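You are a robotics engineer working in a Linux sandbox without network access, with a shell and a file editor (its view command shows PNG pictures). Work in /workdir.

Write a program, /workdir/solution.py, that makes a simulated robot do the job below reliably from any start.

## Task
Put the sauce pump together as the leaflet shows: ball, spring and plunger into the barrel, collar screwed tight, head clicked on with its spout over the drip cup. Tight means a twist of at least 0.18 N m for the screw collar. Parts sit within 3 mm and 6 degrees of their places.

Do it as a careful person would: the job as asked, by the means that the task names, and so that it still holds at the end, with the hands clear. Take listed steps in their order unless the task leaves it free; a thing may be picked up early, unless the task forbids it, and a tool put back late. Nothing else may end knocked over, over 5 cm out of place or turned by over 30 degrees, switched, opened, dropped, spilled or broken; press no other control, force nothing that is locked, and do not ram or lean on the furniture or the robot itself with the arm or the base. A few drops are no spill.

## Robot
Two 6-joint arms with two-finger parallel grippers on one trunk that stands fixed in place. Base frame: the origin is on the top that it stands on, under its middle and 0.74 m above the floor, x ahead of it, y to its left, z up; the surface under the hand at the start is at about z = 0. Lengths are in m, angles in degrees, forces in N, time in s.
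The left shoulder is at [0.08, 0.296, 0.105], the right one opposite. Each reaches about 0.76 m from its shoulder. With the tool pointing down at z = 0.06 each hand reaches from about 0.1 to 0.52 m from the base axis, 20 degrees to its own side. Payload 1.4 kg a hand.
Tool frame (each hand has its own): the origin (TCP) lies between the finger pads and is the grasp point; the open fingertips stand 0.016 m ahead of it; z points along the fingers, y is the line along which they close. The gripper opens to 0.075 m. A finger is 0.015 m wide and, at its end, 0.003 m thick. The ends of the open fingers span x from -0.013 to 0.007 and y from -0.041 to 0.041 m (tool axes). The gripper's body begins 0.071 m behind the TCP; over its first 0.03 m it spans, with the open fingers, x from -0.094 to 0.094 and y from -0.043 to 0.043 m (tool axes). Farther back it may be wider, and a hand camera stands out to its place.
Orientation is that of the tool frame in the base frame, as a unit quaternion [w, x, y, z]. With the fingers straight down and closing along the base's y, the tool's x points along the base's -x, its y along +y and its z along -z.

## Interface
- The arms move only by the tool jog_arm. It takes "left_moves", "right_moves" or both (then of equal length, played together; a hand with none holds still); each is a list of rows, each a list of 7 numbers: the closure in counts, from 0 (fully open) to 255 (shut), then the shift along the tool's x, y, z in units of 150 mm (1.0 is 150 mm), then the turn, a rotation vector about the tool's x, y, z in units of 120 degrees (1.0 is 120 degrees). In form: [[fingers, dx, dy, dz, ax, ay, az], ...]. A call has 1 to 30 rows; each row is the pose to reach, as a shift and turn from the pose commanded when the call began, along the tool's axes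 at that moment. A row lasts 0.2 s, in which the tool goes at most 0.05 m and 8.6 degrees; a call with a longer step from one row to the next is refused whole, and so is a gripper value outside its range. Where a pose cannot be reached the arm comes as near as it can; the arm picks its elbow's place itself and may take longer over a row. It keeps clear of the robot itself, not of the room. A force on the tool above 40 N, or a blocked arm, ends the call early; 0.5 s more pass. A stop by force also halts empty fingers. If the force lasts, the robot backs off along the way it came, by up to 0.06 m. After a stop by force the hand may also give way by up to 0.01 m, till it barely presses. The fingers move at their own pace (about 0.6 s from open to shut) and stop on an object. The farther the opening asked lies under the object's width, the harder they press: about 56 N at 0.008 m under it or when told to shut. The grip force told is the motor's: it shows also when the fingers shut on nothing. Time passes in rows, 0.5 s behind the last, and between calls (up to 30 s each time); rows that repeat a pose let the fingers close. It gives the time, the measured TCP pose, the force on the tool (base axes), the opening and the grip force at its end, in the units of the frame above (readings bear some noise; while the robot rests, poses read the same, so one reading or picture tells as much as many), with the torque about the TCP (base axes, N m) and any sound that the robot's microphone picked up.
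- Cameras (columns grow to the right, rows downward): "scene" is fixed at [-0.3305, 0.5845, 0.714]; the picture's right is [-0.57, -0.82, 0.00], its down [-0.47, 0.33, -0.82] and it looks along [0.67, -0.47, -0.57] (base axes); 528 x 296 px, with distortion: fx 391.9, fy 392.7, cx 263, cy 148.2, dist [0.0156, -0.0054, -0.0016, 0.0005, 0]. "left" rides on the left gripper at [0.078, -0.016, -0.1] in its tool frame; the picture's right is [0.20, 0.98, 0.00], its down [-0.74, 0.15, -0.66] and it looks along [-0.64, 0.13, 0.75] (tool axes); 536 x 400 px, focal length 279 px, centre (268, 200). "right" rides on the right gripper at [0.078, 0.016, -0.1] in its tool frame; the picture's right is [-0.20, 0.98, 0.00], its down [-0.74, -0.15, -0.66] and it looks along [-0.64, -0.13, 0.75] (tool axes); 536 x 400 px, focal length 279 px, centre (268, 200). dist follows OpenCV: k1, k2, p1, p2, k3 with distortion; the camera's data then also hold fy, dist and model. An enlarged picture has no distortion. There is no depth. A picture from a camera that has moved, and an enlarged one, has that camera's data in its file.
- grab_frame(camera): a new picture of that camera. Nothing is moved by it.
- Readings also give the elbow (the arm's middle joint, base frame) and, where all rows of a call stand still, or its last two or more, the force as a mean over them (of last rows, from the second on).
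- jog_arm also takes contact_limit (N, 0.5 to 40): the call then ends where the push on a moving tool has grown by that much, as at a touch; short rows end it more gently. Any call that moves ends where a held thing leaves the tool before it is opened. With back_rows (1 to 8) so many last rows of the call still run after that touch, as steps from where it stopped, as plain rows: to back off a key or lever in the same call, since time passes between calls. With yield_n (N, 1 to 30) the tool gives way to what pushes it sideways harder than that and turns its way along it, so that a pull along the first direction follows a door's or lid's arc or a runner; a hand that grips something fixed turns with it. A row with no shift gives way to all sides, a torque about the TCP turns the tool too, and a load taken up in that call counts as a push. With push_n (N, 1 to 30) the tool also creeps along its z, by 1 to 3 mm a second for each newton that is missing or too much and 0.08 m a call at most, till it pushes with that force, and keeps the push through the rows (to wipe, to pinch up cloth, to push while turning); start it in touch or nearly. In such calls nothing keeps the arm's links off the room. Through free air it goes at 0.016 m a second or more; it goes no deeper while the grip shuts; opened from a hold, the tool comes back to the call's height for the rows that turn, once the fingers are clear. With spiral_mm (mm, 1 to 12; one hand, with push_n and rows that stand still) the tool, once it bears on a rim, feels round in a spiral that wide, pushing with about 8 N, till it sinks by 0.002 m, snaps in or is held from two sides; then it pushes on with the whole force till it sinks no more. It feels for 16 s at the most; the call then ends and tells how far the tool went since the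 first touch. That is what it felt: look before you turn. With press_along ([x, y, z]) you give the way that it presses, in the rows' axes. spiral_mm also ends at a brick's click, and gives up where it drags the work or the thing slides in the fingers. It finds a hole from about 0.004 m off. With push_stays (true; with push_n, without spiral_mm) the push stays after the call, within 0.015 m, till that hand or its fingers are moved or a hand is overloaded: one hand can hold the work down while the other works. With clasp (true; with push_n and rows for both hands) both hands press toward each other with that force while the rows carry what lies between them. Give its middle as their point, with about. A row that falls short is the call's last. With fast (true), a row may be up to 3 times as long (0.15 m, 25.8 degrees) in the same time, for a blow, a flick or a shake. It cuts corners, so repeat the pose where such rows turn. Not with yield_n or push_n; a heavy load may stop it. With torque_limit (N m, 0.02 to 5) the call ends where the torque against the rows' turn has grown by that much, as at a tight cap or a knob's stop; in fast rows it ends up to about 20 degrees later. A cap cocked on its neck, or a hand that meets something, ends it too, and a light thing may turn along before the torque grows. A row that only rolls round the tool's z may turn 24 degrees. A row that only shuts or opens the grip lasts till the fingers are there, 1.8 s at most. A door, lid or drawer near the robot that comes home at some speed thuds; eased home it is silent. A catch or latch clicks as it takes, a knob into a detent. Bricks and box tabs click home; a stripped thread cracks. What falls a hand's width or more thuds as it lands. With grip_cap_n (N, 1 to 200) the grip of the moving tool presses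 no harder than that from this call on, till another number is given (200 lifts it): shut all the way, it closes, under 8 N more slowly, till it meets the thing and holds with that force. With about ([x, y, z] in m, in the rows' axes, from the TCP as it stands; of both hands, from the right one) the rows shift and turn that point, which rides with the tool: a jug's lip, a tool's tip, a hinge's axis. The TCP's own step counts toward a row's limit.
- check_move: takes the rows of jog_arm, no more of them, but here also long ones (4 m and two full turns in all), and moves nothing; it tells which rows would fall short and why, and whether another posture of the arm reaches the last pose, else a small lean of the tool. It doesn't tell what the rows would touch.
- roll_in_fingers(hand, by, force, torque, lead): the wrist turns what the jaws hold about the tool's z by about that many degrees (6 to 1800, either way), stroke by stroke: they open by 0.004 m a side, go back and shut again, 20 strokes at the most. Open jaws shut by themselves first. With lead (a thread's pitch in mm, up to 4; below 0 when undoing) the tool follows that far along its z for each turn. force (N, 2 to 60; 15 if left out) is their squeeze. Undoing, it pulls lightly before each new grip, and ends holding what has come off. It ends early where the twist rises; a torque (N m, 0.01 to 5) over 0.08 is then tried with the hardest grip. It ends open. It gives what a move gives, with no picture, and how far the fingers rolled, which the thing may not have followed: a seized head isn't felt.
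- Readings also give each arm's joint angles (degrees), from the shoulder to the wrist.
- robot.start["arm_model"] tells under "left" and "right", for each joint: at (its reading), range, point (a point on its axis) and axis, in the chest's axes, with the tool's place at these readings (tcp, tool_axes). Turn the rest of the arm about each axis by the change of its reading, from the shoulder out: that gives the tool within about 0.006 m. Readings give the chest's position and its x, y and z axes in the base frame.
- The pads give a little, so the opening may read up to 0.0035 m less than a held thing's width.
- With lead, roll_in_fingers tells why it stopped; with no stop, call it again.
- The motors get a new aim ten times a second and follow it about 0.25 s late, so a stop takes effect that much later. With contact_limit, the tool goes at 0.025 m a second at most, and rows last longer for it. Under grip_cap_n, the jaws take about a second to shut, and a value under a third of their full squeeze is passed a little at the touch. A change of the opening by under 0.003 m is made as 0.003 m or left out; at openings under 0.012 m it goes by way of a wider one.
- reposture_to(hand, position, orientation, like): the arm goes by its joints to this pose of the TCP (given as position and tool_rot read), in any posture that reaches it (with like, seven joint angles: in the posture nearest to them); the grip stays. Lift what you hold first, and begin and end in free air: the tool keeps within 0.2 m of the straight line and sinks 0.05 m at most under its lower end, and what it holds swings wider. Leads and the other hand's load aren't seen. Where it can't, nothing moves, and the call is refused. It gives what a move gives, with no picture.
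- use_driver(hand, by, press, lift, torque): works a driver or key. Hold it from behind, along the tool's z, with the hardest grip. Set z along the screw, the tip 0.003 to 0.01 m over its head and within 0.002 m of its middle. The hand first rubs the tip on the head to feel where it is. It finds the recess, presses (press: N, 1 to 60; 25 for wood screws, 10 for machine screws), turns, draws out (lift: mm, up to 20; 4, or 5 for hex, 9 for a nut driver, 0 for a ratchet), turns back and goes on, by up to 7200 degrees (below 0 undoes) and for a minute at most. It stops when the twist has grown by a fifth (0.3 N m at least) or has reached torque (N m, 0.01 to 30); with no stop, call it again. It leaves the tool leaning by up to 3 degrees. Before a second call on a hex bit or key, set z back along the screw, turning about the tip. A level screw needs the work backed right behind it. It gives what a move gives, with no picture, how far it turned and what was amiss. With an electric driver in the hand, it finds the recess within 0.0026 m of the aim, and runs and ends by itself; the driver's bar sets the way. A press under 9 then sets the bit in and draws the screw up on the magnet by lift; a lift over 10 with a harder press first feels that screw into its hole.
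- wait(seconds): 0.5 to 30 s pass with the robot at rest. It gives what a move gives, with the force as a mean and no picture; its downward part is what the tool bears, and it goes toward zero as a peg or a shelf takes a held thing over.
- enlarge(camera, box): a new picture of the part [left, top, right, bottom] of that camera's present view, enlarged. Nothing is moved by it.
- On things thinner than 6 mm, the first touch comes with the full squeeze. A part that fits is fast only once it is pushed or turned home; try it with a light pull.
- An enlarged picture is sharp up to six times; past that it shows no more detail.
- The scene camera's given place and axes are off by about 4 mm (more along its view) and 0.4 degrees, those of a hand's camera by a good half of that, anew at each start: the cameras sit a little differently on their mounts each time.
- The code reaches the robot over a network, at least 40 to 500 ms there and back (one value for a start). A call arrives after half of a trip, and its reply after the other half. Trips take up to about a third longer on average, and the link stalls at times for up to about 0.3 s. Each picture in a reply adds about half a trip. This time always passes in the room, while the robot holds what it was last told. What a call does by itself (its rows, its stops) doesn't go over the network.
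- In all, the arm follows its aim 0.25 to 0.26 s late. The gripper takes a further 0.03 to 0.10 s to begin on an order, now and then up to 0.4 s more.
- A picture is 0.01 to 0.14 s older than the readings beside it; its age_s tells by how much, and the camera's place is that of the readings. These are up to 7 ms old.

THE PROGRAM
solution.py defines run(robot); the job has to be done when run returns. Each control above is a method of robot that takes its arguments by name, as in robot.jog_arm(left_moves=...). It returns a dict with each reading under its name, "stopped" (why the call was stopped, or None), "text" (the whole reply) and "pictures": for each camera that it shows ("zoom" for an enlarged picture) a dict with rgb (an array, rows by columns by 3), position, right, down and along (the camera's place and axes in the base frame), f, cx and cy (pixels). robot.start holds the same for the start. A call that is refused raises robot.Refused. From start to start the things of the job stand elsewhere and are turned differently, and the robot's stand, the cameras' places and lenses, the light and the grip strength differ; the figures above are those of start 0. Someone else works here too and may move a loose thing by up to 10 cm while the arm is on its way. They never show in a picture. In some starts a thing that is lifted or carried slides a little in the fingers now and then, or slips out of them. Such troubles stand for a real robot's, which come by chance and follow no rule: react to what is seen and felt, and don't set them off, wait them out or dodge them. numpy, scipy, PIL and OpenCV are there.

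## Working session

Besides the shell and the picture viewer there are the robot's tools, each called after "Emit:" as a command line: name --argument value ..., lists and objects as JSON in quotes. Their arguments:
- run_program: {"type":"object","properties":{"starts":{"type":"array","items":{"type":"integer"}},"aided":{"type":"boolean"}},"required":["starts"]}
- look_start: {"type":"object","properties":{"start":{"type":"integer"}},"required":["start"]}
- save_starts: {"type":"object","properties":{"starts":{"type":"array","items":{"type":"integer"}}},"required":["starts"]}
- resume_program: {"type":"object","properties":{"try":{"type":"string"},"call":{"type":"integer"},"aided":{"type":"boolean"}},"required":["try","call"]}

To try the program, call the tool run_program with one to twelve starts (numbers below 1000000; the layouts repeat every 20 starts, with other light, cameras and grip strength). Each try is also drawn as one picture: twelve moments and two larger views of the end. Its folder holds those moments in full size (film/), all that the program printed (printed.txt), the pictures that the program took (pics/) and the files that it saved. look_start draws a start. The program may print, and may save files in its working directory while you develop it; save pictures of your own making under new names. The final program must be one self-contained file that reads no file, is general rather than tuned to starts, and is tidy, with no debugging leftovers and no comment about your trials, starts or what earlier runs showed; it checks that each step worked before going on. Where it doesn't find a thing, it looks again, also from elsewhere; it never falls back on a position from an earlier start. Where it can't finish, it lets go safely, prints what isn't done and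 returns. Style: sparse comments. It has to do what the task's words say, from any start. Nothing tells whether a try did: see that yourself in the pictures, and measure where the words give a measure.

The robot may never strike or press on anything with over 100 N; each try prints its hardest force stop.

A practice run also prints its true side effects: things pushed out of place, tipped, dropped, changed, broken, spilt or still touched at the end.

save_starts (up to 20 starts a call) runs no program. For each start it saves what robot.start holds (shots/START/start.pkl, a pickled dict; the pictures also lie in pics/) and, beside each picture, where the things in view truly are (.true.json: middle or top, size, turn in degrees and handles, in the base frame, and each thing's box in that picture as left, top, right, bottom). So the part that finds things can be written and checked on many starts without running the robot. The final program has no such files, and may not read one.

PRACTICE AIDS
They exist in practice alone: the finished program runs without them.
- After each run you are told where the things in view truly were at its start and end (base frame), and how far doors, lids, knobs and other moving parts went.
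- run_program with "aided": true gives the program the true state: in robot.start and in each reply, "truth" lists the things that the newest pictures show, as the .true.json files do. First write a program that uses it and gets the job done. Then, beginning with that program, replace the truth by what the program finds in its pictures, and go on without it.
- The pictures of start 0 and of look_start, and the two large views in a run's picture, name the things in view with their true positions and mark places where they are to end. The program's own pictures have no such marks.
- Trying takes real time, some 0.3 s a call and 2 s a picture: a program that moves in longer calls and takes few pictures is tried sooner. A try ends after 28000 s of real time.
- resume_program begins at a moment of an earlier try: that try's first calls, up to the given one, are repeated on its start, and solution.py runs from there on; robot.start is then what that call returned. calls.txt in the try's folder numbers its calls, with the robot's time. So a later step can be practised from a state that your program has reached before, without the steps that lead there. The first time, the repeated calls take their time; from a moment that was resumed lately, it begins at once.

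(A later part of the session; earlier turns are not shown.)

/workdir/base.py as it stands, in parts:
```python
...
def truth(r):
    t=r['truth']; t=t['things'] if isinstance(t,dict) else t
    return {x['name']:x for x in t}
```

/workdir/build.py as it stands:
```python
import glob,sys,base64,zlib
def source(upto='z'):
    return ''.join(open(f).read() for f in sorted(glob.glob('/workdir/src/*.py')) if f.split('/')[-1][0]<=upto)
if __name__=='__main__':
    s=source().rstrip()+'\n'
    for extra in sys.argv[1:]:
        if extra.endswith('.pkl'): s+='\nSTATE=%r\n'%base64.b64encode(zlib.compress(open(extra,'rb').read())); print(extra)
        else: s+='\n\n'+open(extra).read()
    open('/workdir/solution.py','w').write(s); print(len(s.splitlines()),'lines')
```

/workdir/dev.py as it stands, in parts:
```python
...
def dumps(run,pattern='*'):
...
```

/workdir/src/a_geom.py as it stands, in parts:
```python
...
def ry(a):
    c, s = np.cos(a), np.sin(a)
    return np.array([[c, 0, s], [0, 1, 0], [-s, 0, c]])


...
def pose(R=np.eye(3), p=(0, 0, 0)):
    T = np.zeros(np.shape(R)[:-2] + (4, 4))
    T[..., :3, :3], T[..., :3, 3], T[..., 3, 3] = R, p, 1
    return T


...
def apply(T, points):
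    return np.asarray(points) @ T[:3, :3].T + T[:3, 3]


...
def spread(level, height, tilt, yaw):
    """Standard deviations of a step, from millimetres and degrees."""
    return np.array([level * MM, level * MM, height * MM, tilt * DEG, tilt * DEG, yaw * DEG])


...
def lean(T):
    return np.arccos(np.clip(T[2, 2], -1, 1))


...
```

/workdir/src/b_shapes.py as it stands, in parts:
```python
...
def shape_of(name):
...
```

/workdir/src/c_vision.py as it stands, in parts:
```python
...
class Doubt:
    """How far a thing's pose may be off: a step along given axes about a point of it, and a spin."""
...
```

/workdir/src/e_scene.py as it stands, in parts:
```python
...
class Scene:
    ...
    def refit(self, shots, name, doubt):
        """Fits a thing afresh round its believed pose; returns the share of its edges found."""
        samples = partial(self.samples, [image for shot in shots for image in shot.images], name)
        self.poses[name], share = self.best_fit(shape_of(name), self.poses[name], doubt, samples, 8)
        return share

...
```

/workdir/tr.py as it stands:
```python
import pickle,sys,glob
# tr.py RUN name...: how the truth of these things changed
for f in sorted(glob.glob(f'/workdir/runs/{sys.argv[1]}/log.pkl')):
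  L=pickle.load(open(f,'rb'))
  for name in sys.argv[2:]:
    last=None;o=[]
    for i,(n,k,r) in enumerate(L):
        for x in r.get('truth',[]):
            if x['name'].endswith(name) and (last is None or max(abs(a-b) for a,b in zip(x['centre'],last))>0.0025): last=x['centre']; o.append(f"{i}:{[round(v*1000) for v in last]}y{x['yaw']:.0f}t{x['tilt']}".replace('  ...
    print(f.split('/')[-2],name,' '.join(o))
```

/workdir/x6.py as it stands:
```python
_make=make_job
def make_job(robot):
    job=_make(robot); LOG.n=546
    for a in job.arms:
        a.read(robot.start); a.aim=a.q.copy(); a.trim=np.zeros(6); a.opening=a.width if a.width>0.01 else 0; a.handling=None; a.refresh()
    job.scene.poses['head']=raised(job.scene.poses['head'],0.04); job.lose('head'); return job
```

```bash
cd /workdir && python3 build.py x_dev.py x2.py x6.py runs/024_start51/state_0531_ring.pkl && python3 -c "import solution" && cat x2.py && cat st.py
```

```text
runs/024_start51/state_0531_ring.pkl
2307 lines
UPTO=None
def brief(n):
    t=LOG.truth.get(n); return f"{n}{t['centre']}y{t['yaw']}t{t['tilt']}" if t else ''
def wrap_(cls,fn,after=None):
    old=getattr(cls,fn)
    def new(self,*a,**k):
        tag=fn+' '+(a[0] if a and isinstance(a[0],str) else '')
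        say('>',tag)
        try: r=old(self,*a,**k)
        except Setback as e: say('!!',tag,e); raise
        if after: say('<',tag,after(self,r,*a))
        return r
    setattr(cls,fn,new)
def off_(j,n): return (np.array(j.offset(n))*[1000,1000,1/DEG,1/DEG] if n in j.scene.poses and 'jar' in j.scene.poses else 'lost',brief(n))
wrap_(Job,'check',lambda j,r,n,*a:off_(j,n)); wrap_(Job,'lower',lambda j,r,n,*a:('%.1f'%(r*1000),brief(n))); wrap_(Job,'find'); wrap_(Job,'confirm',lambda j,r,n,T,*a:(r,apply(j.scene.poses.get(n,T),shape_of(n).middle)*1000,brief(n)))
wrap_(Job,'set_down'); wrap_(Job,'wiggle'); wrap_(Job,'screw',lambda j,r:j.tight); wrap_(Job,'settle_head'); wrap_(Job,'carry'); wrap_(Job,'line_up')
wrap_(Job,'grasp',lambda j,r,n,m:(m.arm.hand,'cost %.1f tilt %.0f'%(m.cost,np.degrees(np.arccos(-m.take[2,2])))))
_install=Job.install
def install_(job,name,action):
    if name in job.built: return
    _install(job,name,action); checkpoint(job,name)
Job.install=install_
def run(robot):
    job=make_job(robot)
    try:
        if not job.scene.poses: job.take_stock(); checkpoint(job,'survey')
        job.assemble()
    except Setback as e: print('GIVING UP',e); say('!! giving up',e)
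    except Exception: print(traceback.format_exc()[-200:]); say(traceback.format_exc())
    try: job.withdraw(); print('built',len(job.built)-1,'cpu %.0f'%time.process_time())
    except Exception: print('CRASH'); say(traceback.format_exc())
    finally: LOG.save()
import sys,glob,re
# compact story of runs: st.py RUNGLOB [from] [to]
for d in sorted(glob.glob(f'runs/{sys.argv[1]}')):
    a=int(sys.argv[2]) if len(sys.argv)>2 else 0; b=int(sys.argv[3]) if len(sys.argv)>3 else 99999; out=[]
    for l in open(d+'/log.txt'):
        m=re.match(r'\[(\d+)\] (.*)',l)
        if not m or not a<=int(m[1])<=b: continue
        n,s=m[1],re.sub(r' +',' ',m[2]).replace('array','').replace("'",'')
        if s.startswith('< confirm'):
            v=[float(x) for x in re.findall(r'-?\d+\.?\d*(?:e-?\d+)?',s.split(',',1)[1])]; ok='True' in s
            e=sum((v[i]-v[i+3]*1000)**2 for i in range(3))**.5 if len(v)>5 else -1
            out.append(f"{n}:{'+' if ok else '-'}{s.split()[2]}~{e:.0f}")
        elif s.startswith('< grasp'): out.append(f"{n}:G{s.split('(')[1][0]}{s.split()[-1][:-1]}")
        elif s.startswith('< lower'): out.append(f"L{s.split('(')[1].split(',')[0]}")
        elif s.startswith('< check'): out.append('C'+'/'.join('%.0f'%float(x) for x in s.split('(([')[1].split(']')[0].split(',')) if '((' in s else 'Clost')
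        elif s.startswith('!!'):
            t='!'+s.split(' ',3)[-1]
            if not out or not out[-1].endswith(t): out.append(n+t)
        elif s.startswith('====='): out.append(f"={s.split()[1]}|")
        elif s.startswith(('> find','> set_down','> settle','> screw','> wiggle')): out.append(n+':'+s[2:].strip())
        elif 'heard' in s: out.append('♪'+s.split('heard: ')[1].strip('}'))
        elif 'Traceback' in s: out.append('CRASH')
    print(d[5:],' '.join(out),'\n')
```

Emit:
resume_program --try "024_start51" --call 546 --aided true

```text
start 51: the program ran to its end; ended at 1609 s after 307 calls; force stops 0; side effects: none; picture: runs/026_start51/film.png
truly, at the start (base frame, m): sauce pump jar middle [0.317, 0.022, 0.054], turned -92.0 degrees; square pump lid middle [0.229, 0.184, 0.026], turned -84.0 degrees; pump barrel middle [0.417, 0.162, 0.069], turned -108.0 degrees; valve ball middle [0.408, -0.203, 0.027], turned -92.0 degrees; pump spring middle [0.37, -0.161, 0.039], turned 164.0 degrees; pump plunger middle [0.375, 0.232, 0.078], turned -90.0 degrees; portion ring middle [0.43, -0.273, 0.015], turned 14.0 degrees; drip cup middle [0.236, -0.153, 0.024], turned -4.0 degrees; screw collar middle [0.342, -0.283, 0.027], turned 46.0 degrees; spout head middle [0.228, -0.263, 0.013], turned 50.0 degrees; left pump board middle [0.315, 0.19, 0.02], turned -90.0 degrees; right pump board middle [0.328, -0.199, 0.016], turned -92.0 degrees; sauce pump leaflet middle [0.579, 0.254, 0.133], turned -85.0 degrees; napkin middle [0.399, -0.579, 0.021], its own corners [[0.52, -0.565, 0.001], [0.462, -0.646, 0.001], [0.266, -0.597, 0.001], [0.421, -0.485, 0.015]], 26% lying open
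truly, at the end (base frame, m): sauce pump jar middle [0.317, 0.022, 0.054], turned -92.0 degrees; square pump lid middle [0.355, 0.02, 0.117], turned -92.0 degrees; pump barrel middle [0.354, 0.021, 0.088], turned -133.0 degrees; valve ball middle [0.354, 0.021, 0.042], turned -64.0 degrees; pump spring middle [0.354, 0.02, 0.07], turned -169.0 degrees; portion ring middle [0.354, 0.02, 0.161], turned 51.0 degrees; drip cup middle [0.253, 0.025, 0.021], turned 25.0 degrees; screw collar middle [0.355, 0.02, 0.137], turned 78.0 degrees; spout head middle [0.31, 0.023, 0.213], turned -93.0 degrees; right pump board middle [0.328, -0.2, 0.016], turned -92.0 degrees; left pump board middle [0.315, 0.19, 0.02], turned -90.0 degrees; napkin middle [0.399, -0.579, 0.021], its own corners [[0.52, -0.565, 0.001], [0.462, -0.646, 0.001], [0.266, -0.597, 0.001], [0.421, -0.485, 0.015]], 26% lying open; sauce pump leaflet middle [0.579, 0.254, 0.133], turned -85.0 degrees
Setback: the head is not where it was
Setback: the head is not where it was
built 9 cpu 269
```

```bash
cd /workdir && python3 st.py '026*' && python3 tr.py '026*' head | tail -20
```

```text
026_start51 546:find head 557:-head~11 562:+head~9 573:Gr60 574:set_down 589!the head is not where it was 589:find head 601:+head~7 612:Gr135 613:set_down 628!the head is not where it was 628:find head 639:-head~85 646:-head~11 652:-head~51 697:+head~5 708:Gr60 709:set_down 730:Gr5 731:set_down 754:Gr45 L9.1 ♪snap C1/-1/1/0 =head| 803:Gl52 L2.6 C1/-0/1/0 =cup| C0/-1/1/0 =head| C2/0/1/0 =cup| 

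026_start51 head 0:[161,-282,13]y-23t81 27:[164,-281,13]y-99t93 28:[164,-282,54]y-99t93 29:[257,-326,60]y-103t153 30:[239,-339,58]y-99t171 31:[238,-336,40]y-99t173 32:[240,-338,35]y-99t172 33:[241,-338,32]y-99t171 34:[241,-338,28]y-99t171 35:[240,-337,25]y-99t172 37:[241,-338,22]y-99t171 38:[241,-338,18]y-98t177 39:[248,-356,14]y-109t180 66:[247,-351,13]y-109t178 67:[248,-351,58]y-109t178 68:[208,-328,50]y-120t117 70:[205,-327,30]y-148t109 71:[206,-328,24]y-147t109 72:[205,-328,20]y-147t108 77:[205,-329,13]y-17t81 163:[204,-329,57]y-34t84 164:[246,-327,42]y90t5 165:[246,-328,26]y89t4 166:[246,-327,21]y90t4 167:[245,-327,17]y90t4 170:[244,-330,15]y91t2 185:[244,-331,57]y91t2 186:[221,-339,51]y148t14 187:[177,-324,47]y-180t2 188:[173,-326,24]y-180t1 189:[175,-326,20]y-180t1 190:[174,-326,17]y-180t1 195:[174,-325,13]y-180t3 209:[176,-323,58]y179t3 210:[316,-34,229]y-107t2 211:[309,26,244]y-93t1 217:[307,26,240]y-93t1 218:[307,23,240]y-93t0 220:[307,24,236]y-93t1 226:[309,24,233]y-93t1 227:[310,24,230]y-93t1 228:[310,22,225]y-93t1 232:[312,24,222]y-93t3 234:[310,22,218]y-93t2 236:[310,23,212]y-93t1
```

View /workdir/runs/026_start51/film.png

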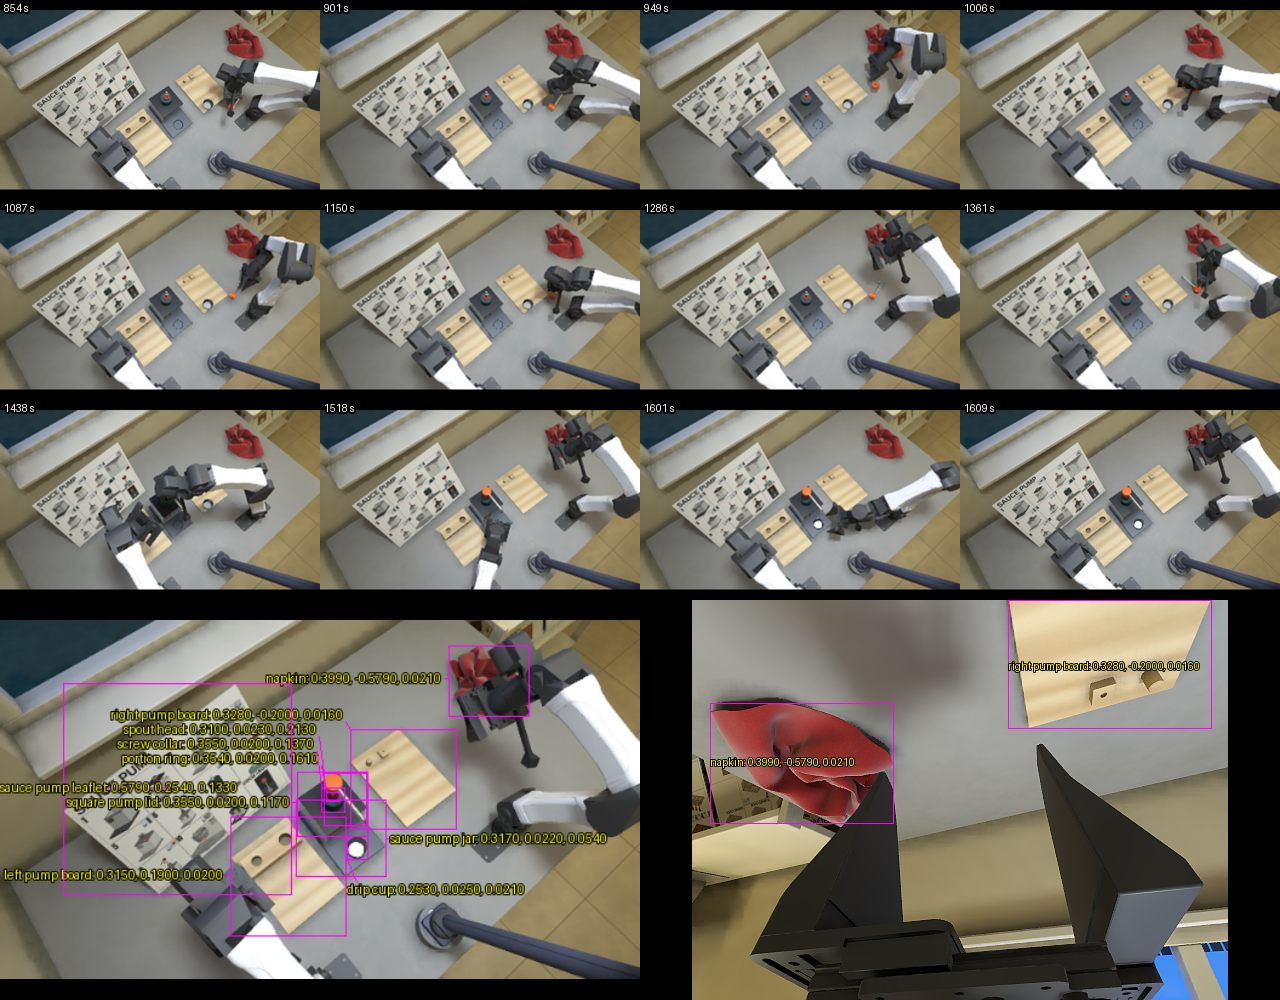

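```bash
cd /workdir && grep -n "def head" -A22 src/b_shapes.py; cat u33.py; cat dev.py | head -80; ls runs/026_start51 | head -80
```

```text
151:def head_shape():
152-    head = Shape("orange").drum(15.7, (0, 17.5)).drum(18.9, (17.5, 27.4), bevel=2.1)
153-    spout = [(0, -19, 19.3), (0, -92, 18.8)]
154-    head.rod(*spout, 4.5).curve(spout, 4.5).rod((0, -102, 12), (0, -102, 3), 4.5)
155-    return head.bar((0, -92, 18.8), (0, -102, 12), 4.5).paint(np.vstack([circle(13, 27, 10), circle(4, 27, 3)]))
156-
157-
158-def cup_shape():
159-    cup = Shape().drum(22, (1.6, 9.7)).drum(25.6, (13.3, 30.5)).ring(24.5, 30.5, plain=False)
160-    return cup.solid(np.vstack([circle(22, 9.7), circle(25.6, 13.3)])).solid(np.vstack([circle(20.4, 0), circle(22, 1.6)]))
161-
162-
163-def leaflet_shape():
164-    face = [(-210, 0, 0), (210, 0, 0), (210, 134, 265), (-210, 134, 265)]
165-    spots = [(x, z * 134 / 265, z) for x in (-203, 203) for z in range(10, 260, 30)] + [(x, 3, 6) for x in range(-180, 200, 30)]
166-    return Shape("paper").loop(face).solid(face + [(-210, 193, 0), (210, 193, 0)]).paint(spots)
167-
168-
169-@lru_cache(None)
170-def shape_of(name):
171-    return {
172-        "left board": lambda: board_shape().box((-75, 75), (35.5, 85.5), (9, 39))
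173-        .ring(16, 39, (42, 60.5)).ring(12.4, 39, (-42, 60.5)),
from dev import *
for f in sorted(glob.glob('runs/'+sys.argv[1])):
  for luck in sys.argv[3]:
    j=load_state(f[5:]); name=sys.argv[2]; t=time.process_time(); j.luckless={'n':None,'l':j.arms[0],'r':j.arms[1]}[luck]
    try: m,stage=j.choose(name)
    except Setback as e: print(f[5:28],luck,e,'%.1fs'%(time.process_time()-t)); continue
    print(f[5:28],luck,'staged' if stage is not None else 'direct',f"{m.arm.hand} cost {m.cost:.1f} tilt {np.degrees(np.arccos(-m.take[2,2])):.0f} lift {m.lift*1000:.0f}",'%.1fs'%(time.process_time()-t))
import os; os.environ['OPENBLAS_NUM_THREADS']='1'
import build,pickle,glob,time,sys
exec(compile(build.source(),'sol','exec'))
np.set_printoptions(precision=2,suppress=True,linewidth=170)
NAMES={'sauce pump jar':'jar','square pump lid':'lid','pump barrel':'barrel','valve ball':'ball','pump spring':'spring','pump plunger':'plunger','portion ring':'ring','drip cup':'cup','screw collar':'collar','spout head':'head','left pump board':'left board','right pump board':'right board','sauce pump leaflet':'leaflet'}
def load(run):
    run=glob.glob(f'/workdir/runs/{run}')[0]; log=pickle.load(open(run+'/log.pkl','rb'))
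    ids=sorted({os.path.basename(f).split('_')[0] for f in glob.glob(run+'/pics/*.png')},key=int)
    for i,(n,a,r) in zip(ids,[x for x in log if x[2]['pictures']]):
        for c,p in r['pictures'].items(): p['rgb']=cv2.imread(f'{run}/pics/{i}_{c}.png')[...,::-1].copy(); p['id']=int(i)
    return log
def truths(log):
    t={}
    for n,a,r in log:
        for x in r.get('truth',[]):
            if x['name'] in NAMES: t[NAMES[x['name']]]=x
    return t
def survey_shots(k):
    log=load(f'00[67]_start{k}'); arms={h:ArmModel(h,log[0][2]) for h in SIDE}; shots={h:[] for h in SIDE}
    for i,(n,a,r) in enumerate(log):
        if 'left_position' in r:
            for A in arms.values(): A.read(r)
        for h in SIDE:
            if h in r['pictures']: shots[h].append(Shot(arms[h],arms['left' if h=='right' else 'right'],r['pictures'][h]))
    return arms,shots,truths(log)
def offby(scene,name,t):
    T=scene.poses[name]; c=apply(T,shape_of(name).middle)
    return (c-t[name]['centre'])*1000, np.degrees(lean(T))-t[name]['tilt']
def draw(image,scene,names=None,scale=1,poses=None):
    im=cv2.resize(image.rgb[...,::-1],None,fx=scale,fy=scale,interpolation=cv2.INTER_CUBIC); poses=poses or scene.poses
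    for n in names or poses:
        e=image.visible_edges(shape_of(n),poses[n],[(shape_of(k),T) for k,T in poses.items()])
        for u in (image.project(outline(e,poses[n],image.shot.camera[:3,3])[0])+.5)*scale-.5: cv2.circle(im,(int(u[0]*8),int(u[1]*8)),6,(0,255,0),-1,cv2.LINE_AA,3)
    return im[::-1,::-1].copy()
def show(ims,cols=4,scale=1):
    ims=list(ims)
    while len(ims)%cols: ims.append(np.zeros_like(ims[0]))
    cv2.imwrite('/workdir/v/a.png',cv2.resize(np.vstack([np.hstack(ims[i:i+cols]) for i in range(0,len(ims),cols)]),None,fx=scale,fy=scale,interpolation=cv2.INTER_AREA))
def run_shots(run):
    log=load(run); arms={h:ArmModel(h,log[0][2]) for h in SIDE}; shots=[]; last={}
    for i,(n,a,r) in enumerate(log):
        if 'left_position' in r:
            for A in arms.values(): A.read(r)
        for c,p in r['pictures'].items():
            h=a.get('camera',c)
            if h not in SIDE: continue
            if c=='zoom' and h in last and norm(last[h].reading[:3,3]-p['position'])<3e-4: last[h].images.append(Image(last[h],p)); last[h].images[-1].id=p['id']
            elif c!='zoom': last[h]=Shot(arms[h],arms['left' if h=='right' else 'right'],p); last[h].images[0].id=p['id']; shots.append(last[h])
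    return arms,shots,log
def plot(series,size=(900,150),lines=True,label=''):
    """series: list of (x,y,colours)"""
    W,H=size; im=np.full((H,W,3),255,np.uint8); X=np.concatenate([s[0] for s in series]); Y=np.concatenate([s[1] for s in series])
    x0,x1,y0,y1=X.min(),X.max()+1e-9,Y.min(),Y.max()+1e-9; f=lambda x,y:(int(40+(x-x0)/(x1-x0)*(W-50)),int(H-14-(y-y0)/(y1-y0)*(H-20)))
    def ticks(a,b,n):
        s=10**np.floor(np.log10((b-a)/n)); s*=[m for m in(1,2,5,10) if (b-a)/(s*m)<=n][0]; return np.arange(np.ceil(a/s)*s,b,s)
    for y in ticks(y0,y1,6): cv2.line(im,f(x0,y),f(x1,y),(215,)*3); cv2.putText(im,'%.3g'%round(y,6),(0,f(x0,y)[1]+3),0,.35,(0,0,0))
    for x in ticks(x0,x1,W//70): cv2.line(im,f(x,y0),f(x,y1),(215,)*3); cv2.putText(im,'%.3g'%round(x,6),(f(x,y0)[0]-8,H-2),0,.35,(0,0,0))
    for x,y,c in series:
        P=[f(a,b) for a,b in zip(x,y)]
        if lines: cv2.polylines(im,[np.array(P)],False,(150,)*3 if isinstance(c,list) else c)
        for i,p in enumerate(P): cv2.circle(im,p,2,c[i] if isinstance(c,list) else c,-1)
    cv2.putText(im,label,(45,12),0,.45,(0,100,0)); return im
def dumps(run,pattern='*'):
    run=glob.glob(f'/workdir/runs/{run}')[0]; log=pickle.load(open(run+'/log.pkl','rb'))
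    ids=sorted({os.path.basename(f).split('_')[0] for f in glob.glob(run+'/pics/*.png')},key=int); w=[(i,x) for i,x in enumerate(log) if x[2]['pictures']]
    n0=max(int(l.split()[0]) for l in open(run+'/calls.txt') if l.split() and l.split()[0].isdigit())-len(log)+1
    pics={i+n0:(k,x[2]['pictures']) for k,(i,x) in zip(ids[::-1],w[::-1])}
    def pic(n):
        k,P=pics[n]; (c,p),=P.items(); return {**p,'rgb':cv2.imread(f'{run}/pics/{k}_{c}.png')[...,::-1].copy()}
    for f in sorted(glob.glob(f'{run}/refit{pattern}.pkl')):
        d=pickle.load(open(f,'rb')); arms={}
        for a in d['arms']: A=Arm.__new__(Arm); A.__dict__.update(a); arms[A.hand]=A
        shots=[]
        for s in d['shots']:
            S=Shot(arms[s['hand']],arms['left' if s['hand']=='right' else 'right'],pic(s['images'][0][0])); S.q,S.width,S.residue=s['q'],s['width'],s['residue']; S.place()
            S.images+=[Image(S,pic(i[0])) for i in s['images'][1:]]; shots.append(S)
        sc=Scene(); sc.poses=d['poses']; D=Doubt.__new__(Doubt); D.__dict__.update(d['doubt'])
        yield type('D',(),dict(name=d['name'],scene=sc,shots=shots,truth=d['truth'],doubt=D,file=f[14:],images=[i for s in shots for i in s.images]))
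def load_state(pattern):
    import __main__; __main__.Doubt=Doubt
calls.txt
film
film.png
fit0557.jpg
fit0562.jpg
fit0566.jpg
fit0589.jpg
fit0601.jpg
fit0605.jpg
fit0628.jpg
fit0639.jpg
fit0646.jpg
fit0652.jpg
fit0697.jpg
fit0701.jpg
fit0723.jpg
fit0747.jpg
fit0762.jpg
fit0771.jpg
fit0790.jpg
fit0796.jpg
fit0811.jpg
fit0820.jpg
fit0835.jpg
fit0844.jpg
fit0852.jpg
log.pkl
log.txt
pics
printed.txt
refit0557_head.pkl
refit0562_head.pkl
refit0566_head.pkl
refit0589_head.pkl
refit0601_head.pkl
refit0605_head.pkl
refit0628_head.pkl
refit0639_head.pkl
refit0646_head.pkl
refit0652_head.pkl
refit0697_head.pkl
refit0701_head.pkl
refit0723_head.pkl
refit0747_head.pkl
refit0762_head.pkl
refit0771_head.pkl
refit0790_head.pkl
refit0796_cup.pkl
refit0811_cup.pkl
refit0820_cup.pkl
refit0835_cup.pkl
refit0844_head.pkl
refit0852_cup.pkl
solution.py
state_0790_head.pkl
state_0835_cup.pkl
state_0844_head.pkl
state_0852_cup.pkl
```

```bash
cd /workdir && cat src/b_shapes.py
```

```text
# ---------------------------------------------------------------- shapes

class Solid:
    """A convex body."""

    def __init__(self, corners, opaque):
        hull = ConvexHull(corners)
        self.corners, self.faces, self.opaque = corners[hull.vertices], corners[hull.simplices], opaque
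        self.planes = np.unique(hull.equations.round(6), axis=0)
        self.middle = (corners.min(0) + corners.max(0)) / 2
        self.radius = norm(corners - self.middle, axis=1).max()

    def distance(self, points):
        return (points @ self.planes[:, :3].T + self.planes[:, 3]).max(1)

    def hides(self, eye, rays, margin):
        slope = rays @ self.planes[:, :3].T + 1e-12
        t = (margin - self.planes[:, :3] @ eye - self.planes[:, 3]) / slope
        return np.where(slope < 0, t, 0).max(1, initial=0) < np.where(slope > 0, t, 1).min(1, initial=1)

    def surface(self, spacing):
        points = [self.corners]
        for face in self.faces:
            n = int(norm(face - np.roll(face, 1, 0), axis=1).max() / spacing * 2) + 1
            points.append(np.array([(i, j, n - i - j) for i in range(n + 1) for j in range(n + 1 - i)]) @ face / n)
        points = np.vstack(points)
        _, first = np.unique((points / spacing).round(), axis=0, return_index=True)
        return points[first]


def circle(radius, z, count=24, at=(0, 0)):
    a = np.arange(count) * 2 * np.pi / count
    return np.c_[at[0] + radius * np.cos(a), at[1] + radius * np.sin(a), np.full(count, z)]


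class Shape:
    """Edges to look for, coloured spots and convex solids.

    An edge sample holds a point, a direction, a radius (for the outline of something round)
    and whether it can be expected to show from any side.
    """
    SPACING = 1.0

    def __init__(self, colour=None):
        self.edges, self.solids, self.colour = np.zeros((0, 8)), [], colour
        self.spots = np.zeros((0, 3))

    def curve(self, points, radius=0, plain=True):
        points = np.array(points, float)
        run = np.r_[0, np.cumsum(norm(np.diff(points, axis=0), axis=1))]
        at = np.linspace(0, run[-1], int(run[-1] / self.SPACING) + 2)
        points = np.stack([np.interp(at, run, c) for c in points.T], 1) * MM
        for r in {radius, -radius}:
            tail = np.tile([r * MM, plain], (len(at) - 1, 1))
            samples = np.c_[(points[1:] + points[:-1]) / 2, unit(np.diff(points, axis=0)), tail]
            self.edges = np.vstack([self.edges, samples])
        return self

    def loop(self, points, plain=True):
        return self.curve([*points, points[0]], 0, plain)

    def ring(self, radius, z, at=(0, 0), plain=True):
        return self.loop(circle(radius, z, 96, at), plain)

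    def rectangle(self, x, y, z, plain=True):
        return self.loop([(x[0], y[0], z), (x[1], y[0], z), (x[1], y[1], z), (x[0], y[1], z)], plain)

    def solid(self, corners, opaque=True):
        self.solids.append(Solid(np.array(corners, float) * MM, opaque))
        return self

    def block(self, x, y, z, opaque=True):
        return self.solid(list(itertools.product(x, y, z)), opaque)

    def bar(self, a, b, radius, opaque=True, sides=24):
        rim = circle(radius, 0, sides) @ swing(UP, unit(np.subtract(b, a) + 1e-6)).T
        return self.solid(np.vstack([rim + a, rim + b]), opaque)

    def box(self, x, y, z):
        for corner in itertools.product(x, y):
            self.curve([(*corner, z[0]), (*corner, z[1])], plain=False)
        return self.rectangle(x, y, z[1]).rectangle(x, y, z[0], plain=False).block(x, y, z)

    def rod(self, a, b, radius, opaque=True):
        return self.curve([a, b], radius).bar(a, b, radius, opaque)

    def drum(self, radius, z, at=(0, 0), bevel=0, opaque=True):
        self.curve([(*at, z[0]), (*at, z[1] - bevel)], radius).ring(radius, z[0], at, plain=False)
        for drop in (0, bevel) if bevel > 2 else (bevel / 3,):
            self.ring(radius - bevel + drop, z[1] - drop, at)
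        levels = [(radius, z[0]), (radius, z[1] - bevel), (radius - bevel, z[1])]
        return self.solid(np.vstack([circle(r, h, at=at) for r, h in levels]), opaque)

    def paint(self, points):
        self.spots = np.vstack([self.spots, np.array(points) * MM])
        return self

    def finish(self, spacing=4):
        self.edges = self.edges[np.argsort(np.arange(len(self.edges)) * 0.618034 % 1)]
        self.plain = self.edges[self.edges[:, 7] > 0].astype(np.float32)
        self.corners = np.vstack([s.corners for s in self.solids])
        self.skin = np.vstack([s.surface(spacing * MM) for s in self.solids])
        self.middle = (self.corners.min(0) + self.corners.max(0)) / 2
        self.radius = norm(self.corners - self.middle, axis=1).max()
        return self


def board_shape():
    grid = list(itertools.product((-75, -25, 25, 75), (-105, -35, 35, 105), (9,)))
    return Shape("wood").box((-85, 85), (-115, 115), (0, 9)).paint(grid)


def jar_shape():
    half = (-55.5, 55.5)
    jar = Shape("dark").box((-61.7, 61.7), (-137.4, 61.1), (0, 11.7)).ring(23, 11.7, (0, -101.3))
    jar.rectangle(half, half, 108).rectangle(half, half, 100, plain=False).block(half, half, (11.7, 108), False)
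    return jar.paint(list(itertools.product((-50, 0, 50), (-128, -70, -30, 40), (11.7,))))


def lid_shape():
    lid = Shape("dark").box((-56.8, 56.8), (-56.8, 56.8), (8, 11.9)).block((-50, 50), (-50, 50), (0, 8))
    lid.rectangle((-50, 50), (-50, 50), 0, plain=False).drum(20.9, (12, 34), bevel=1.4).ring(17, 34)
    return lid.paint(list(itertools.product((-48, -20, 20, 48), (-48, -20, 20, 48), (12,))))


def barrel_shape():
    barrel = Shape("clear").rod((0, 0, 3), (0, 0, 105), 15, opaque=False).bar((0, 0, 0), (0, 0, 3), 13, opaque=False)
    barrel.ring(13, 0, plain=False).drum(19.3, (105, 119), bevel=1).ring(13.5, 119)
    return barrel.paint([(0, 0, z) for z in range(8, 100, 8)])


def spring_shape():
    height = np.linspace(2.5, 57.5, 400)
    angle = 2 * np.pi * (height - 30) / 6.05
    spring = Shape("busy").curve(np.c_[10 * np.cos(angle), 10 * np.sin(angle), height], 0.85)
    for z in (0.9, 59.1):
        spring.curve(circle(10, z, 48)[np.arange(49) % 48], 0.85)
    spring.bar((0, 0, 0), (0, 0, 60), 11, opaque=False)
    return spring.paint([(0, 0, z) for z in range(4, 60, 4)])


def ball_shape():
    ball = Shape()
    for a in np.arange(12) * 15 * DEG:
        for axis in np.eye(3):
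            d = rot(axis * a) @ np.roll(axis, 1) * 0.1
            ball.curve([(0, 0, 7) - d, (0, 0, 7) + d], 7)
    return ball.solid(np.vstack([circle(6.9 * np.sin(a), 7 + 6.9 * np.cos(a), 12) for a in np.arange(7) * 30 * DEG]))


def head_shape():
    head = Shape("orange").drum(15.7, (0, 17.5)).drum(18.9, (17.5, 27.4), bevel=2.1)
    spout = [(0, -19, 19.3), (0, -92, 18.8)]
    head.rod(*spout, 4.5).curve(spout, 4.5).rod((0, -102, 12), (0, -102, 3), 4.5)
    return head.bar((0, -92, 18.8), (0, -102, 12), 4.5).paint(np.vstack([circle(13, 27, 10), circle(4, 27, 3)]))


def cup_shape():
    cup = Shape().drum(22, (1.6, 9.7)).drum(25.6, (13.3, 30.5)).ring(24.5, 30.5, plain=False)
    return cup.solid(np.vstack([circle(22, 9.7), circle(25.6, 13.3)])).solid(np.vstack([circle(20.4, 0), circle(22, 1.6)]))


def leaflet_shape():
    face = [(-210, 0, 0), (210, 0, 0), (210, 134, 265), (-210, 134, 265)]
    spots = [(x, z * 134 / 265, z) for x in (-203, 203) for z in range(10, 260, 30)] + [(x, 3, 6) for x in range(-180, 200, 30)]
    return Shape("paper").loop(face).solid(face + [(-210, 193, 0), (210, 193, 0)]).paint(spots)


@lru_cache(None)
def shape_of(name):
    return {
        "left board": lambda: board_shape().box((-75, 75), (35.5, 85.5), (9, 39))
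        .ring(16, 39, (42, 60.5)).ring(12.4, 39, (-42, 60.5)),
        "right board": lambda: board_shape().box((-11.8, 11.8), (68.2, 91.8), (9, 21.3))
        .drum(7, (9, 31), (-48, 80), bevel=2),
        "leaflet": leaflet_shape,
        "jar": jar_shape,
        "lid": lid_shape,
        "barrel": barrel_shape,
        "ball": ball_shape,
        "spring": spring_shape,
        "plunger": lambda: Shape("blue").drum(9.5, (0, 21)).drum(11.3, (2, 7.7)).drum(11.3, (21.2, 29.2))
        .drum(6, (29, 99)).drum(4.5, (99, 113), bevel=2).paint(circle(9, 29, 8)),
        "collar": lambda: Shape("teal").drum(25.8, (0, 36), bevel=2.8).ring(6.7, 36).paint(circle(17, 36, 12)),
        "ring": lambda: Shape("red").drum(12.9, (0, 12)).ring(6.5, 12).paint(circle(10, 12, 12)),
        "head": head_shape,
        "cup": cup_shape,
        "berth of the spout": lambda: Shape().block((-12, 12), (-114, -19), (7, 31)).block((-12, 12), (-114, -90), (-4, 7)),
    }[name]().finish(10 if name in ("left board", "right board", "leaflet", "jar") else 4)


# The camera's side of a finger and its slanted far side; y counts outward from the pad.
FINGER_EDGE = np.array([(7.7, 22.7, -53.2), (7.9, 6.3, -14.4), (7.8, 1.4, 12.9)])
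FINGER_BACK = np.array([(2.5, -0.4, 13.8), (-3.3, -0.7, 12.5), (-15.8, -0.7, -1.5),
                        (-30, 0, -17.7), (-47.5, 1, -37.7)])


@lru_cache(None)
def finger_shape(side):
    tip = [(7, 0, 16), (7, 3, 16), (-4, 0, 16), (-4, 3, 16), (-14, 0, 3), (-14, 3, 3),
           (8, 0, -14), (8, 6.5, -14), (-27, 0, -14), (-27, 5, -14)]
    root = tip[6:] + [(8, 0, -60), (8, 23, -60), (8, 23, -53), (-68, 0, -60), (-68, 14, -60), (-30, 23, -60)]
    flip = np.array([1, side, 1])
    finger = Shape().solid(tip * flip).solid(root * flip).curve(FINGER_EDGE * flip).curve(FINGER_BACK * flip)
    if side < 0:
        finger.block((-30, 8), (-26, 37), (-69, -60)).block((-94, -30), (-26, 0), (-69, -60))
    else:
        finger.block((-30, 8), (0, 26), (-69, -60)).block((-94, -30), (-37, 26), (-69, -60))
    return finger.finish(5)


@lru_cache(None)
def palm_shape(side):
    palm = Shape().block((-94, 8), (-45, 45), (-100, -69)).bar((-44, 0, -100), (-44, 0, -166), 33, sides=12)
    camera = np.array(list(itertools.product((-18, 18), (-18, 18), (-26, 2)))) @ ry(-41 * DEG).T
    palm.solid(camera + (78.4, -16.2 * side, -100.5), opaque=False)
    return palm.bar((-14, 0, -128), (80, -16 * side, -122), 14, opaque=False, sides=8).finish(10)


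@lru_cache(None)
def link_shape(index):
    bars = {0: [((0, 0, -105), (0, 0, 35), 56)],
            1: [((0, 0, 0), (0, 0, 264), 32), ((0, -42, 264), (0, 42, 264), 36)],
            2: [((0, 0, 0), (45, 0, 60), 32), ((45, 0, 60), (245, 0, 60), 28), ((245, -42, 60), (245, 42, 60), 34)],
            3: [((0, 0, 0), (74, 0, 0), 34), ((74, 0, -35), (74, 0, 75), 34)],
            "mast": [((-10, 0, 0), (-10, 0, 60), 48), ((-10, 0, 60), (-60, 0, 600), 25)]}[index]
    link = Shape()
    for a, b, radius in bars:
        link.bar(a, b, radius, sides=10)
    return link.finish(20)


def hand_bodies(hand, tool, width):
    fingers = [(finger_shape(side), tool @ shift(0, side * width / 2, 0)) for side in (1, -1)]
    return fingers + [(palm_shape(SIDE[hand]), tool)]


def link_bodies(links):
    return [(link_shape(i), T) for i, T in enumerate(links[:4])]


def skin_of(bodies):
    return np.vstack([apply(T, shape.skin) for shape, T in bodies])


def hidden(eye, points, bodies, margin):
    """Which of the points lie behind one of the (shape, pose) bodies."""
    result = np.zeros(len(points), bool)
    for shape, T in bodies:
        back = inv(T)
        origin = apply(back, eye)
        rays = (points - eye) @ T[:3, :3]
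        lengths = norm(rays, axis=1) + 1e-9
        for solid in shape.solids:
            if solid.opaque:
                offset = solid.middle - origin
                along = np.clip(rays @ offset / lengths, 0, lengths)
                near = offset @ offset - 2 * along * (rays @ offset) / lengths + along ** 2 < (solid.radius + 0.003) ** 2
                near &= ~result
                result[near] = solid.hides(origin, rays[near], margin)
    return result


def gaps(points, bodies, far=0.03):
    """The least distance from the points to each of the bodies, up to far."""
    least = np.full(len(bodies), far)
    low, high = points.min(0), points.max(0)
    for i, (shape, T) in enumerate(bodies):
        middle = apply(T, shape.middle)
        if norm(np.maximum(0, np.maximum(low - middle, middle - high))) < shape.radius + far:
            local = (points - T[:3, 3]) @ T[:3, :3]
            squares = (local * local).sum(1)
            for solid in shape.solids:
                near = squares - 2 * local @ solid.middle < (solid.radius + far) ** 2 - solid.middle @ solid.middle
                if near.any():
                    least[i] = min(least[i], solid.distance(local[near]).min())
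    return least


def gap(points, bodies, far=0.03):
    return gaps(points, bodies, far).min(initial=far)
```

```bash
cd /workdir && cat > u43.py <<'E'
from dev import *
OVER=pose(ry(np.pi),(0,0,0.0274))
for run,pat in (('026_start51','0[56]*head'),('025_start51','*head')):
  for d in dumps(run,pat):
    if len(d.shots)<2: continue
    sc=d.scene; T=sc.poses['head']; out=[]; t=d.truth['head']
    for F in (np.eye(4),pose(ry(np.pi),(0,0,0.0274)),pose(ry(np.pi),(0,0,0.033))):
        sc.poses['head']=T@F; s=sc.refit(d.shots,'head',Doubt(spread(2.5,1.5,4,3),10)); P=sc.poses['head']
        out.append('%.2f t%.0f e%.0f'%(s,np.degrees(lean(P)),norm(apply(P,shape_of('head').middle)-t['centre'])*1000))
    print(d.file,'true tilt',t['tilt'],out)
E
python3 u43.py; cat src/c_vision.py | sed -n 150,261p
```

```text
026_start51/refit0557_head.pkl true tilt 81 ['0.57 t99 e13', '0.52 t72 e9', '0.63 t80 e5']
026_start51/refit0562_head.pkl true tilt 81 ['0.72 t86 e8', '0.64 t88 e7', '0.75 t81 e5']
026_start51/refit0601_head.pkl true tilt 180 ['0.67 t179 e7', '0.48 t6 e5', '0.50 t2 e14']
026_start51/refit0639_head.pkl true tilt 81 ['0.42 t174 e88', '0.39 t2 e84', '0.41 t9 e83']
026_start51/refit0646_head.pkl true tilt 81 ['0.73 t80 e5', '0.38 t109 e5', '0.52 t101 e13']
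026_start51/refit0652_head.pkl true tilt 81 ['0.45 t175 e60', '0.35 t20 e62', '0.39 t3 e61']
026_start51/refit0697_head.pkl true tilt 81 ['0.76 t80 e6', '0.44 t102 e5', '0.42 t101 e3']
025_start51/refit0558_head.pkl true tilt 81 ['0.53 t99 e16', '0.43 t76 e18', '0.69 t81 e6']
025_start51/refit0565_head.pkl true tilt 81 ['0.35 t8 e53', '0.32 t165 e49', '0.30 t172 e48']
025_start51/refit0572_head.pkl true tilt 81 ['0.37 t87 e77', '0.27 t98 e78', '0.34 t91 e85']
025_start51/refit0622_head.pkl true tilt 81 ['0.55 t80 e5', '0.36 t105 e28', '0.36 t103 e13']
        for side in (-1.2, 0, 1.2):
            offsets = steps[:, None] * normal[:, None] + side * along[:, None]
            at = self.project(points[:, None] + offsets * pixel[:, None, None]).astype(np.float32)
            profile = profile + cv2.remap(self.log, at, None, cv2.INTER_LINEAR, borderMode=cv2.BORDER_REPLICATE) / 3
        slope = profile[:, 2:] - profile[:, :-2]
        grey = slope.mean(2, keepdims=True)
        strength = np.sqrt(grey[..., 0] ** 2 + 4 * ((slope - grey) ** 2).sum(2))
        inner, steps = strength[:, 1:-1], steps[2:-2]
        merit = ((inner >= strength[:, :-2]) & (inner >= strength[:, 2:])) * inner / (inner + 0.1)
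        best = (merit * np.exp(-0.5 * (steps / width[:, None]) ** 2)).argmax(1)
        a, b, c = (strength[np.arange(len(best)), best + i] for i in range(3))
        way = steps[best] + np.clip(0.5 * (a - c) / np.minimum(a - 2 * b + c, -1e-6), -0.5, 0.5)
        return points, normal, way * pixel, b * b / (b * b + 0.05 ** 2), pixel


class Match:
    """A thing's edge samples against one picture."""

    def __init__(self, image, edges, T, reach):
        self.points, self.normal, self.way, clarity, pixel = image.find_edges(edges, T, reach)
        noise = np.hypot(0.7 * pixel, 0.3 * MM)
        self.weight, self.scale = clarity / (1.5 * noise) ** 2, np.maximum(reach / 2.5, noise)
        self.tally = np.array([(clarity * (abs(self.way) < 1.3 * noise)) @ edges[:, 7], edges[:, 7].sum()])

    def slopes(self, pivot):
        return np.c_[self.normal, np.cross(self.points - pivot, self.normal)]


def robust_step(prior, moved, terms):
    """The step that best meets the terms (unknowns, slopes, match), and what is then known of it."""
    step = np.zeros(len(moved))
    for _ in range(4):
        H, g = prior.copy(), -prior @ moved
        for at, J, match in terms:
            weighted = J.T * (match.weight / (1 + ((match.way - J @ step[at]) / match.scale) ** 2) ** 2)
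            H[np.ix_(at, at)] += weighted @ J
            g[at] += weighted @ match.way
        step = np.linalg.solve(H, g)
    return step, H


class Doubt:
    """How far a thing's pose may be off: a step along given axes about a point of it, and a spin."""

    def __init__(self, step, spin=0.01, axes=np.eye(3), pivot=None):
        self.deviation, self.axes, self.pivot = np.r_[step, spin * DEG], axes, pivot

    def frame(self, shape, T):
        return pose(self.axes, apply(T, shape.middle if self.pivot is None else self.pivot))

    def moved(self, shape, T, steps):
        frame = self.frame(shape, T)
        return frame @ twisted(np.eye(4), steps[..., :6]) @ inv(frame) @ T @ pose(rot(steps[..., 6:] * UP))

    def knowledge(self, shape, T):
        lever = np.cross(self.axes.T, T[:3, 3] - self.frame(shape, T)[:3, 3]).T
        root = np.block([[self.axes, lever, np.zeros((3, 1))], [np.zeros((3, 3)), self.axes, T[:3, 2:3]]]) * self.deviation
        return inv(root @ root.T)


def outline(edges, T, eye):
    """Points, directions and normals of edge samples as seen from the eye."""
    points, along = apply(T, edges[:, :3]), edges[:, 3:6] @ T[:3, :3].T
    normal = np.cross(along, points - eye)
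    distance = norm(normal, axis=1, keepdims=True) + 1e-9
    normal, radius = normal / distance, edges[:, 6:7]
    return points + normal * radius / np.sqrt(np.maximum(1 - (radius / distance) ** 2, 0.5)), along, normal


class Shot:
    """What one hand's camera saw from one place."""
    knowledge = np.diag(spread(0.4, 0.4, 0.12, 0.12) ** -2)

    def __init__(self, arm, other, picture):
        self.arm, self.q, self.width = arm, arm.q, arm.width
        self.other_bodies = other.bodies() + link_bodies(arm.frames(arm.q))[:2]
        axes = Rotation.from_matrix(np.c_[picture["right"], picture["down"], picture["along"]])
        self.reading = pose(axes.as_matrix(), picture["position"])
        self.residue = np.zeros(6)
        self.images = [Image(self, picture)]
        self.place()

    def place(self):
        self.camera = twisted(self.arm.true_camera(self.reading, self.q), self.residue)

    def tool(self):
        return self.camera @ inv(self.arm.mount)

    def robot_bodies(self):
        return hand_bodies(self.arm.hand, self.tool(), self.width) + self.other_bodies


def likeness(images, shape, poses, blur, count=60):
    """How well each of the poses explains the images; poses may be a function of the image."""
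    edges, edges_seen, colour, colour_seen = sum(
        image.evidence(shape, poses(image) if callable(poses) else poses, blur, shape.plain[:count]) for image in images)
    slack = 0.25 * min(len(images), 4)
    return edges / (edges_seen + slack) + 0.4 * colour / (colour_seen + slack)


def climb(merit, deviation, blurs, rng, count=300):
    """Cross-entropy search for the step with the greatest merit(steps, blur)."""
    mean, covariance = np.zeros(len(deviation)), np.diag(deviation ** 2)
    for blur in blurs:
        steps = rng.multivariate_normal(mean, covariance, count)
        steps[0] = mean
        merits = merit(steps, blur) - 0.002 * ((steps / deviation) ** 2).sum(1)
        elite = steps[np.argsort(-merits)[:count // 12]]
        mean, covariance = elite.mean(0), np.cov(elite.T) * 1.2 + 0.1 * covariance
    return mean

Traceback (most recent call last):
  File "/workdir/u43.py", line 4, in <module>
    for d in dumps(run,pat):
             ~~~~~^^^^^^^^^
  File "/workdir/dev.py", line 71, in dumps
    d=pickle.load(open(f,'rb')); arms={}
EOFError: Ran out of input
```

```bash
cd /workdir && python3 -c "
import cv2,numpy as np
ims=[cv2.imread('runs/026_start51/fit%04d.jpg'%n) for n in (562,639,646)]
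w=max(i.shape[1] for i in ims)
ims=[np.pad(i,((0,0),(0,w-i.shape[1]),(0,0))) for i in ims]
cv2.imwrite('v/a.png',cv2.resize(np.vstack(ims),None,fx=.7,fy=.7,interpolation=cv2.INTER_AREA))"
```

```text
(no output)
```

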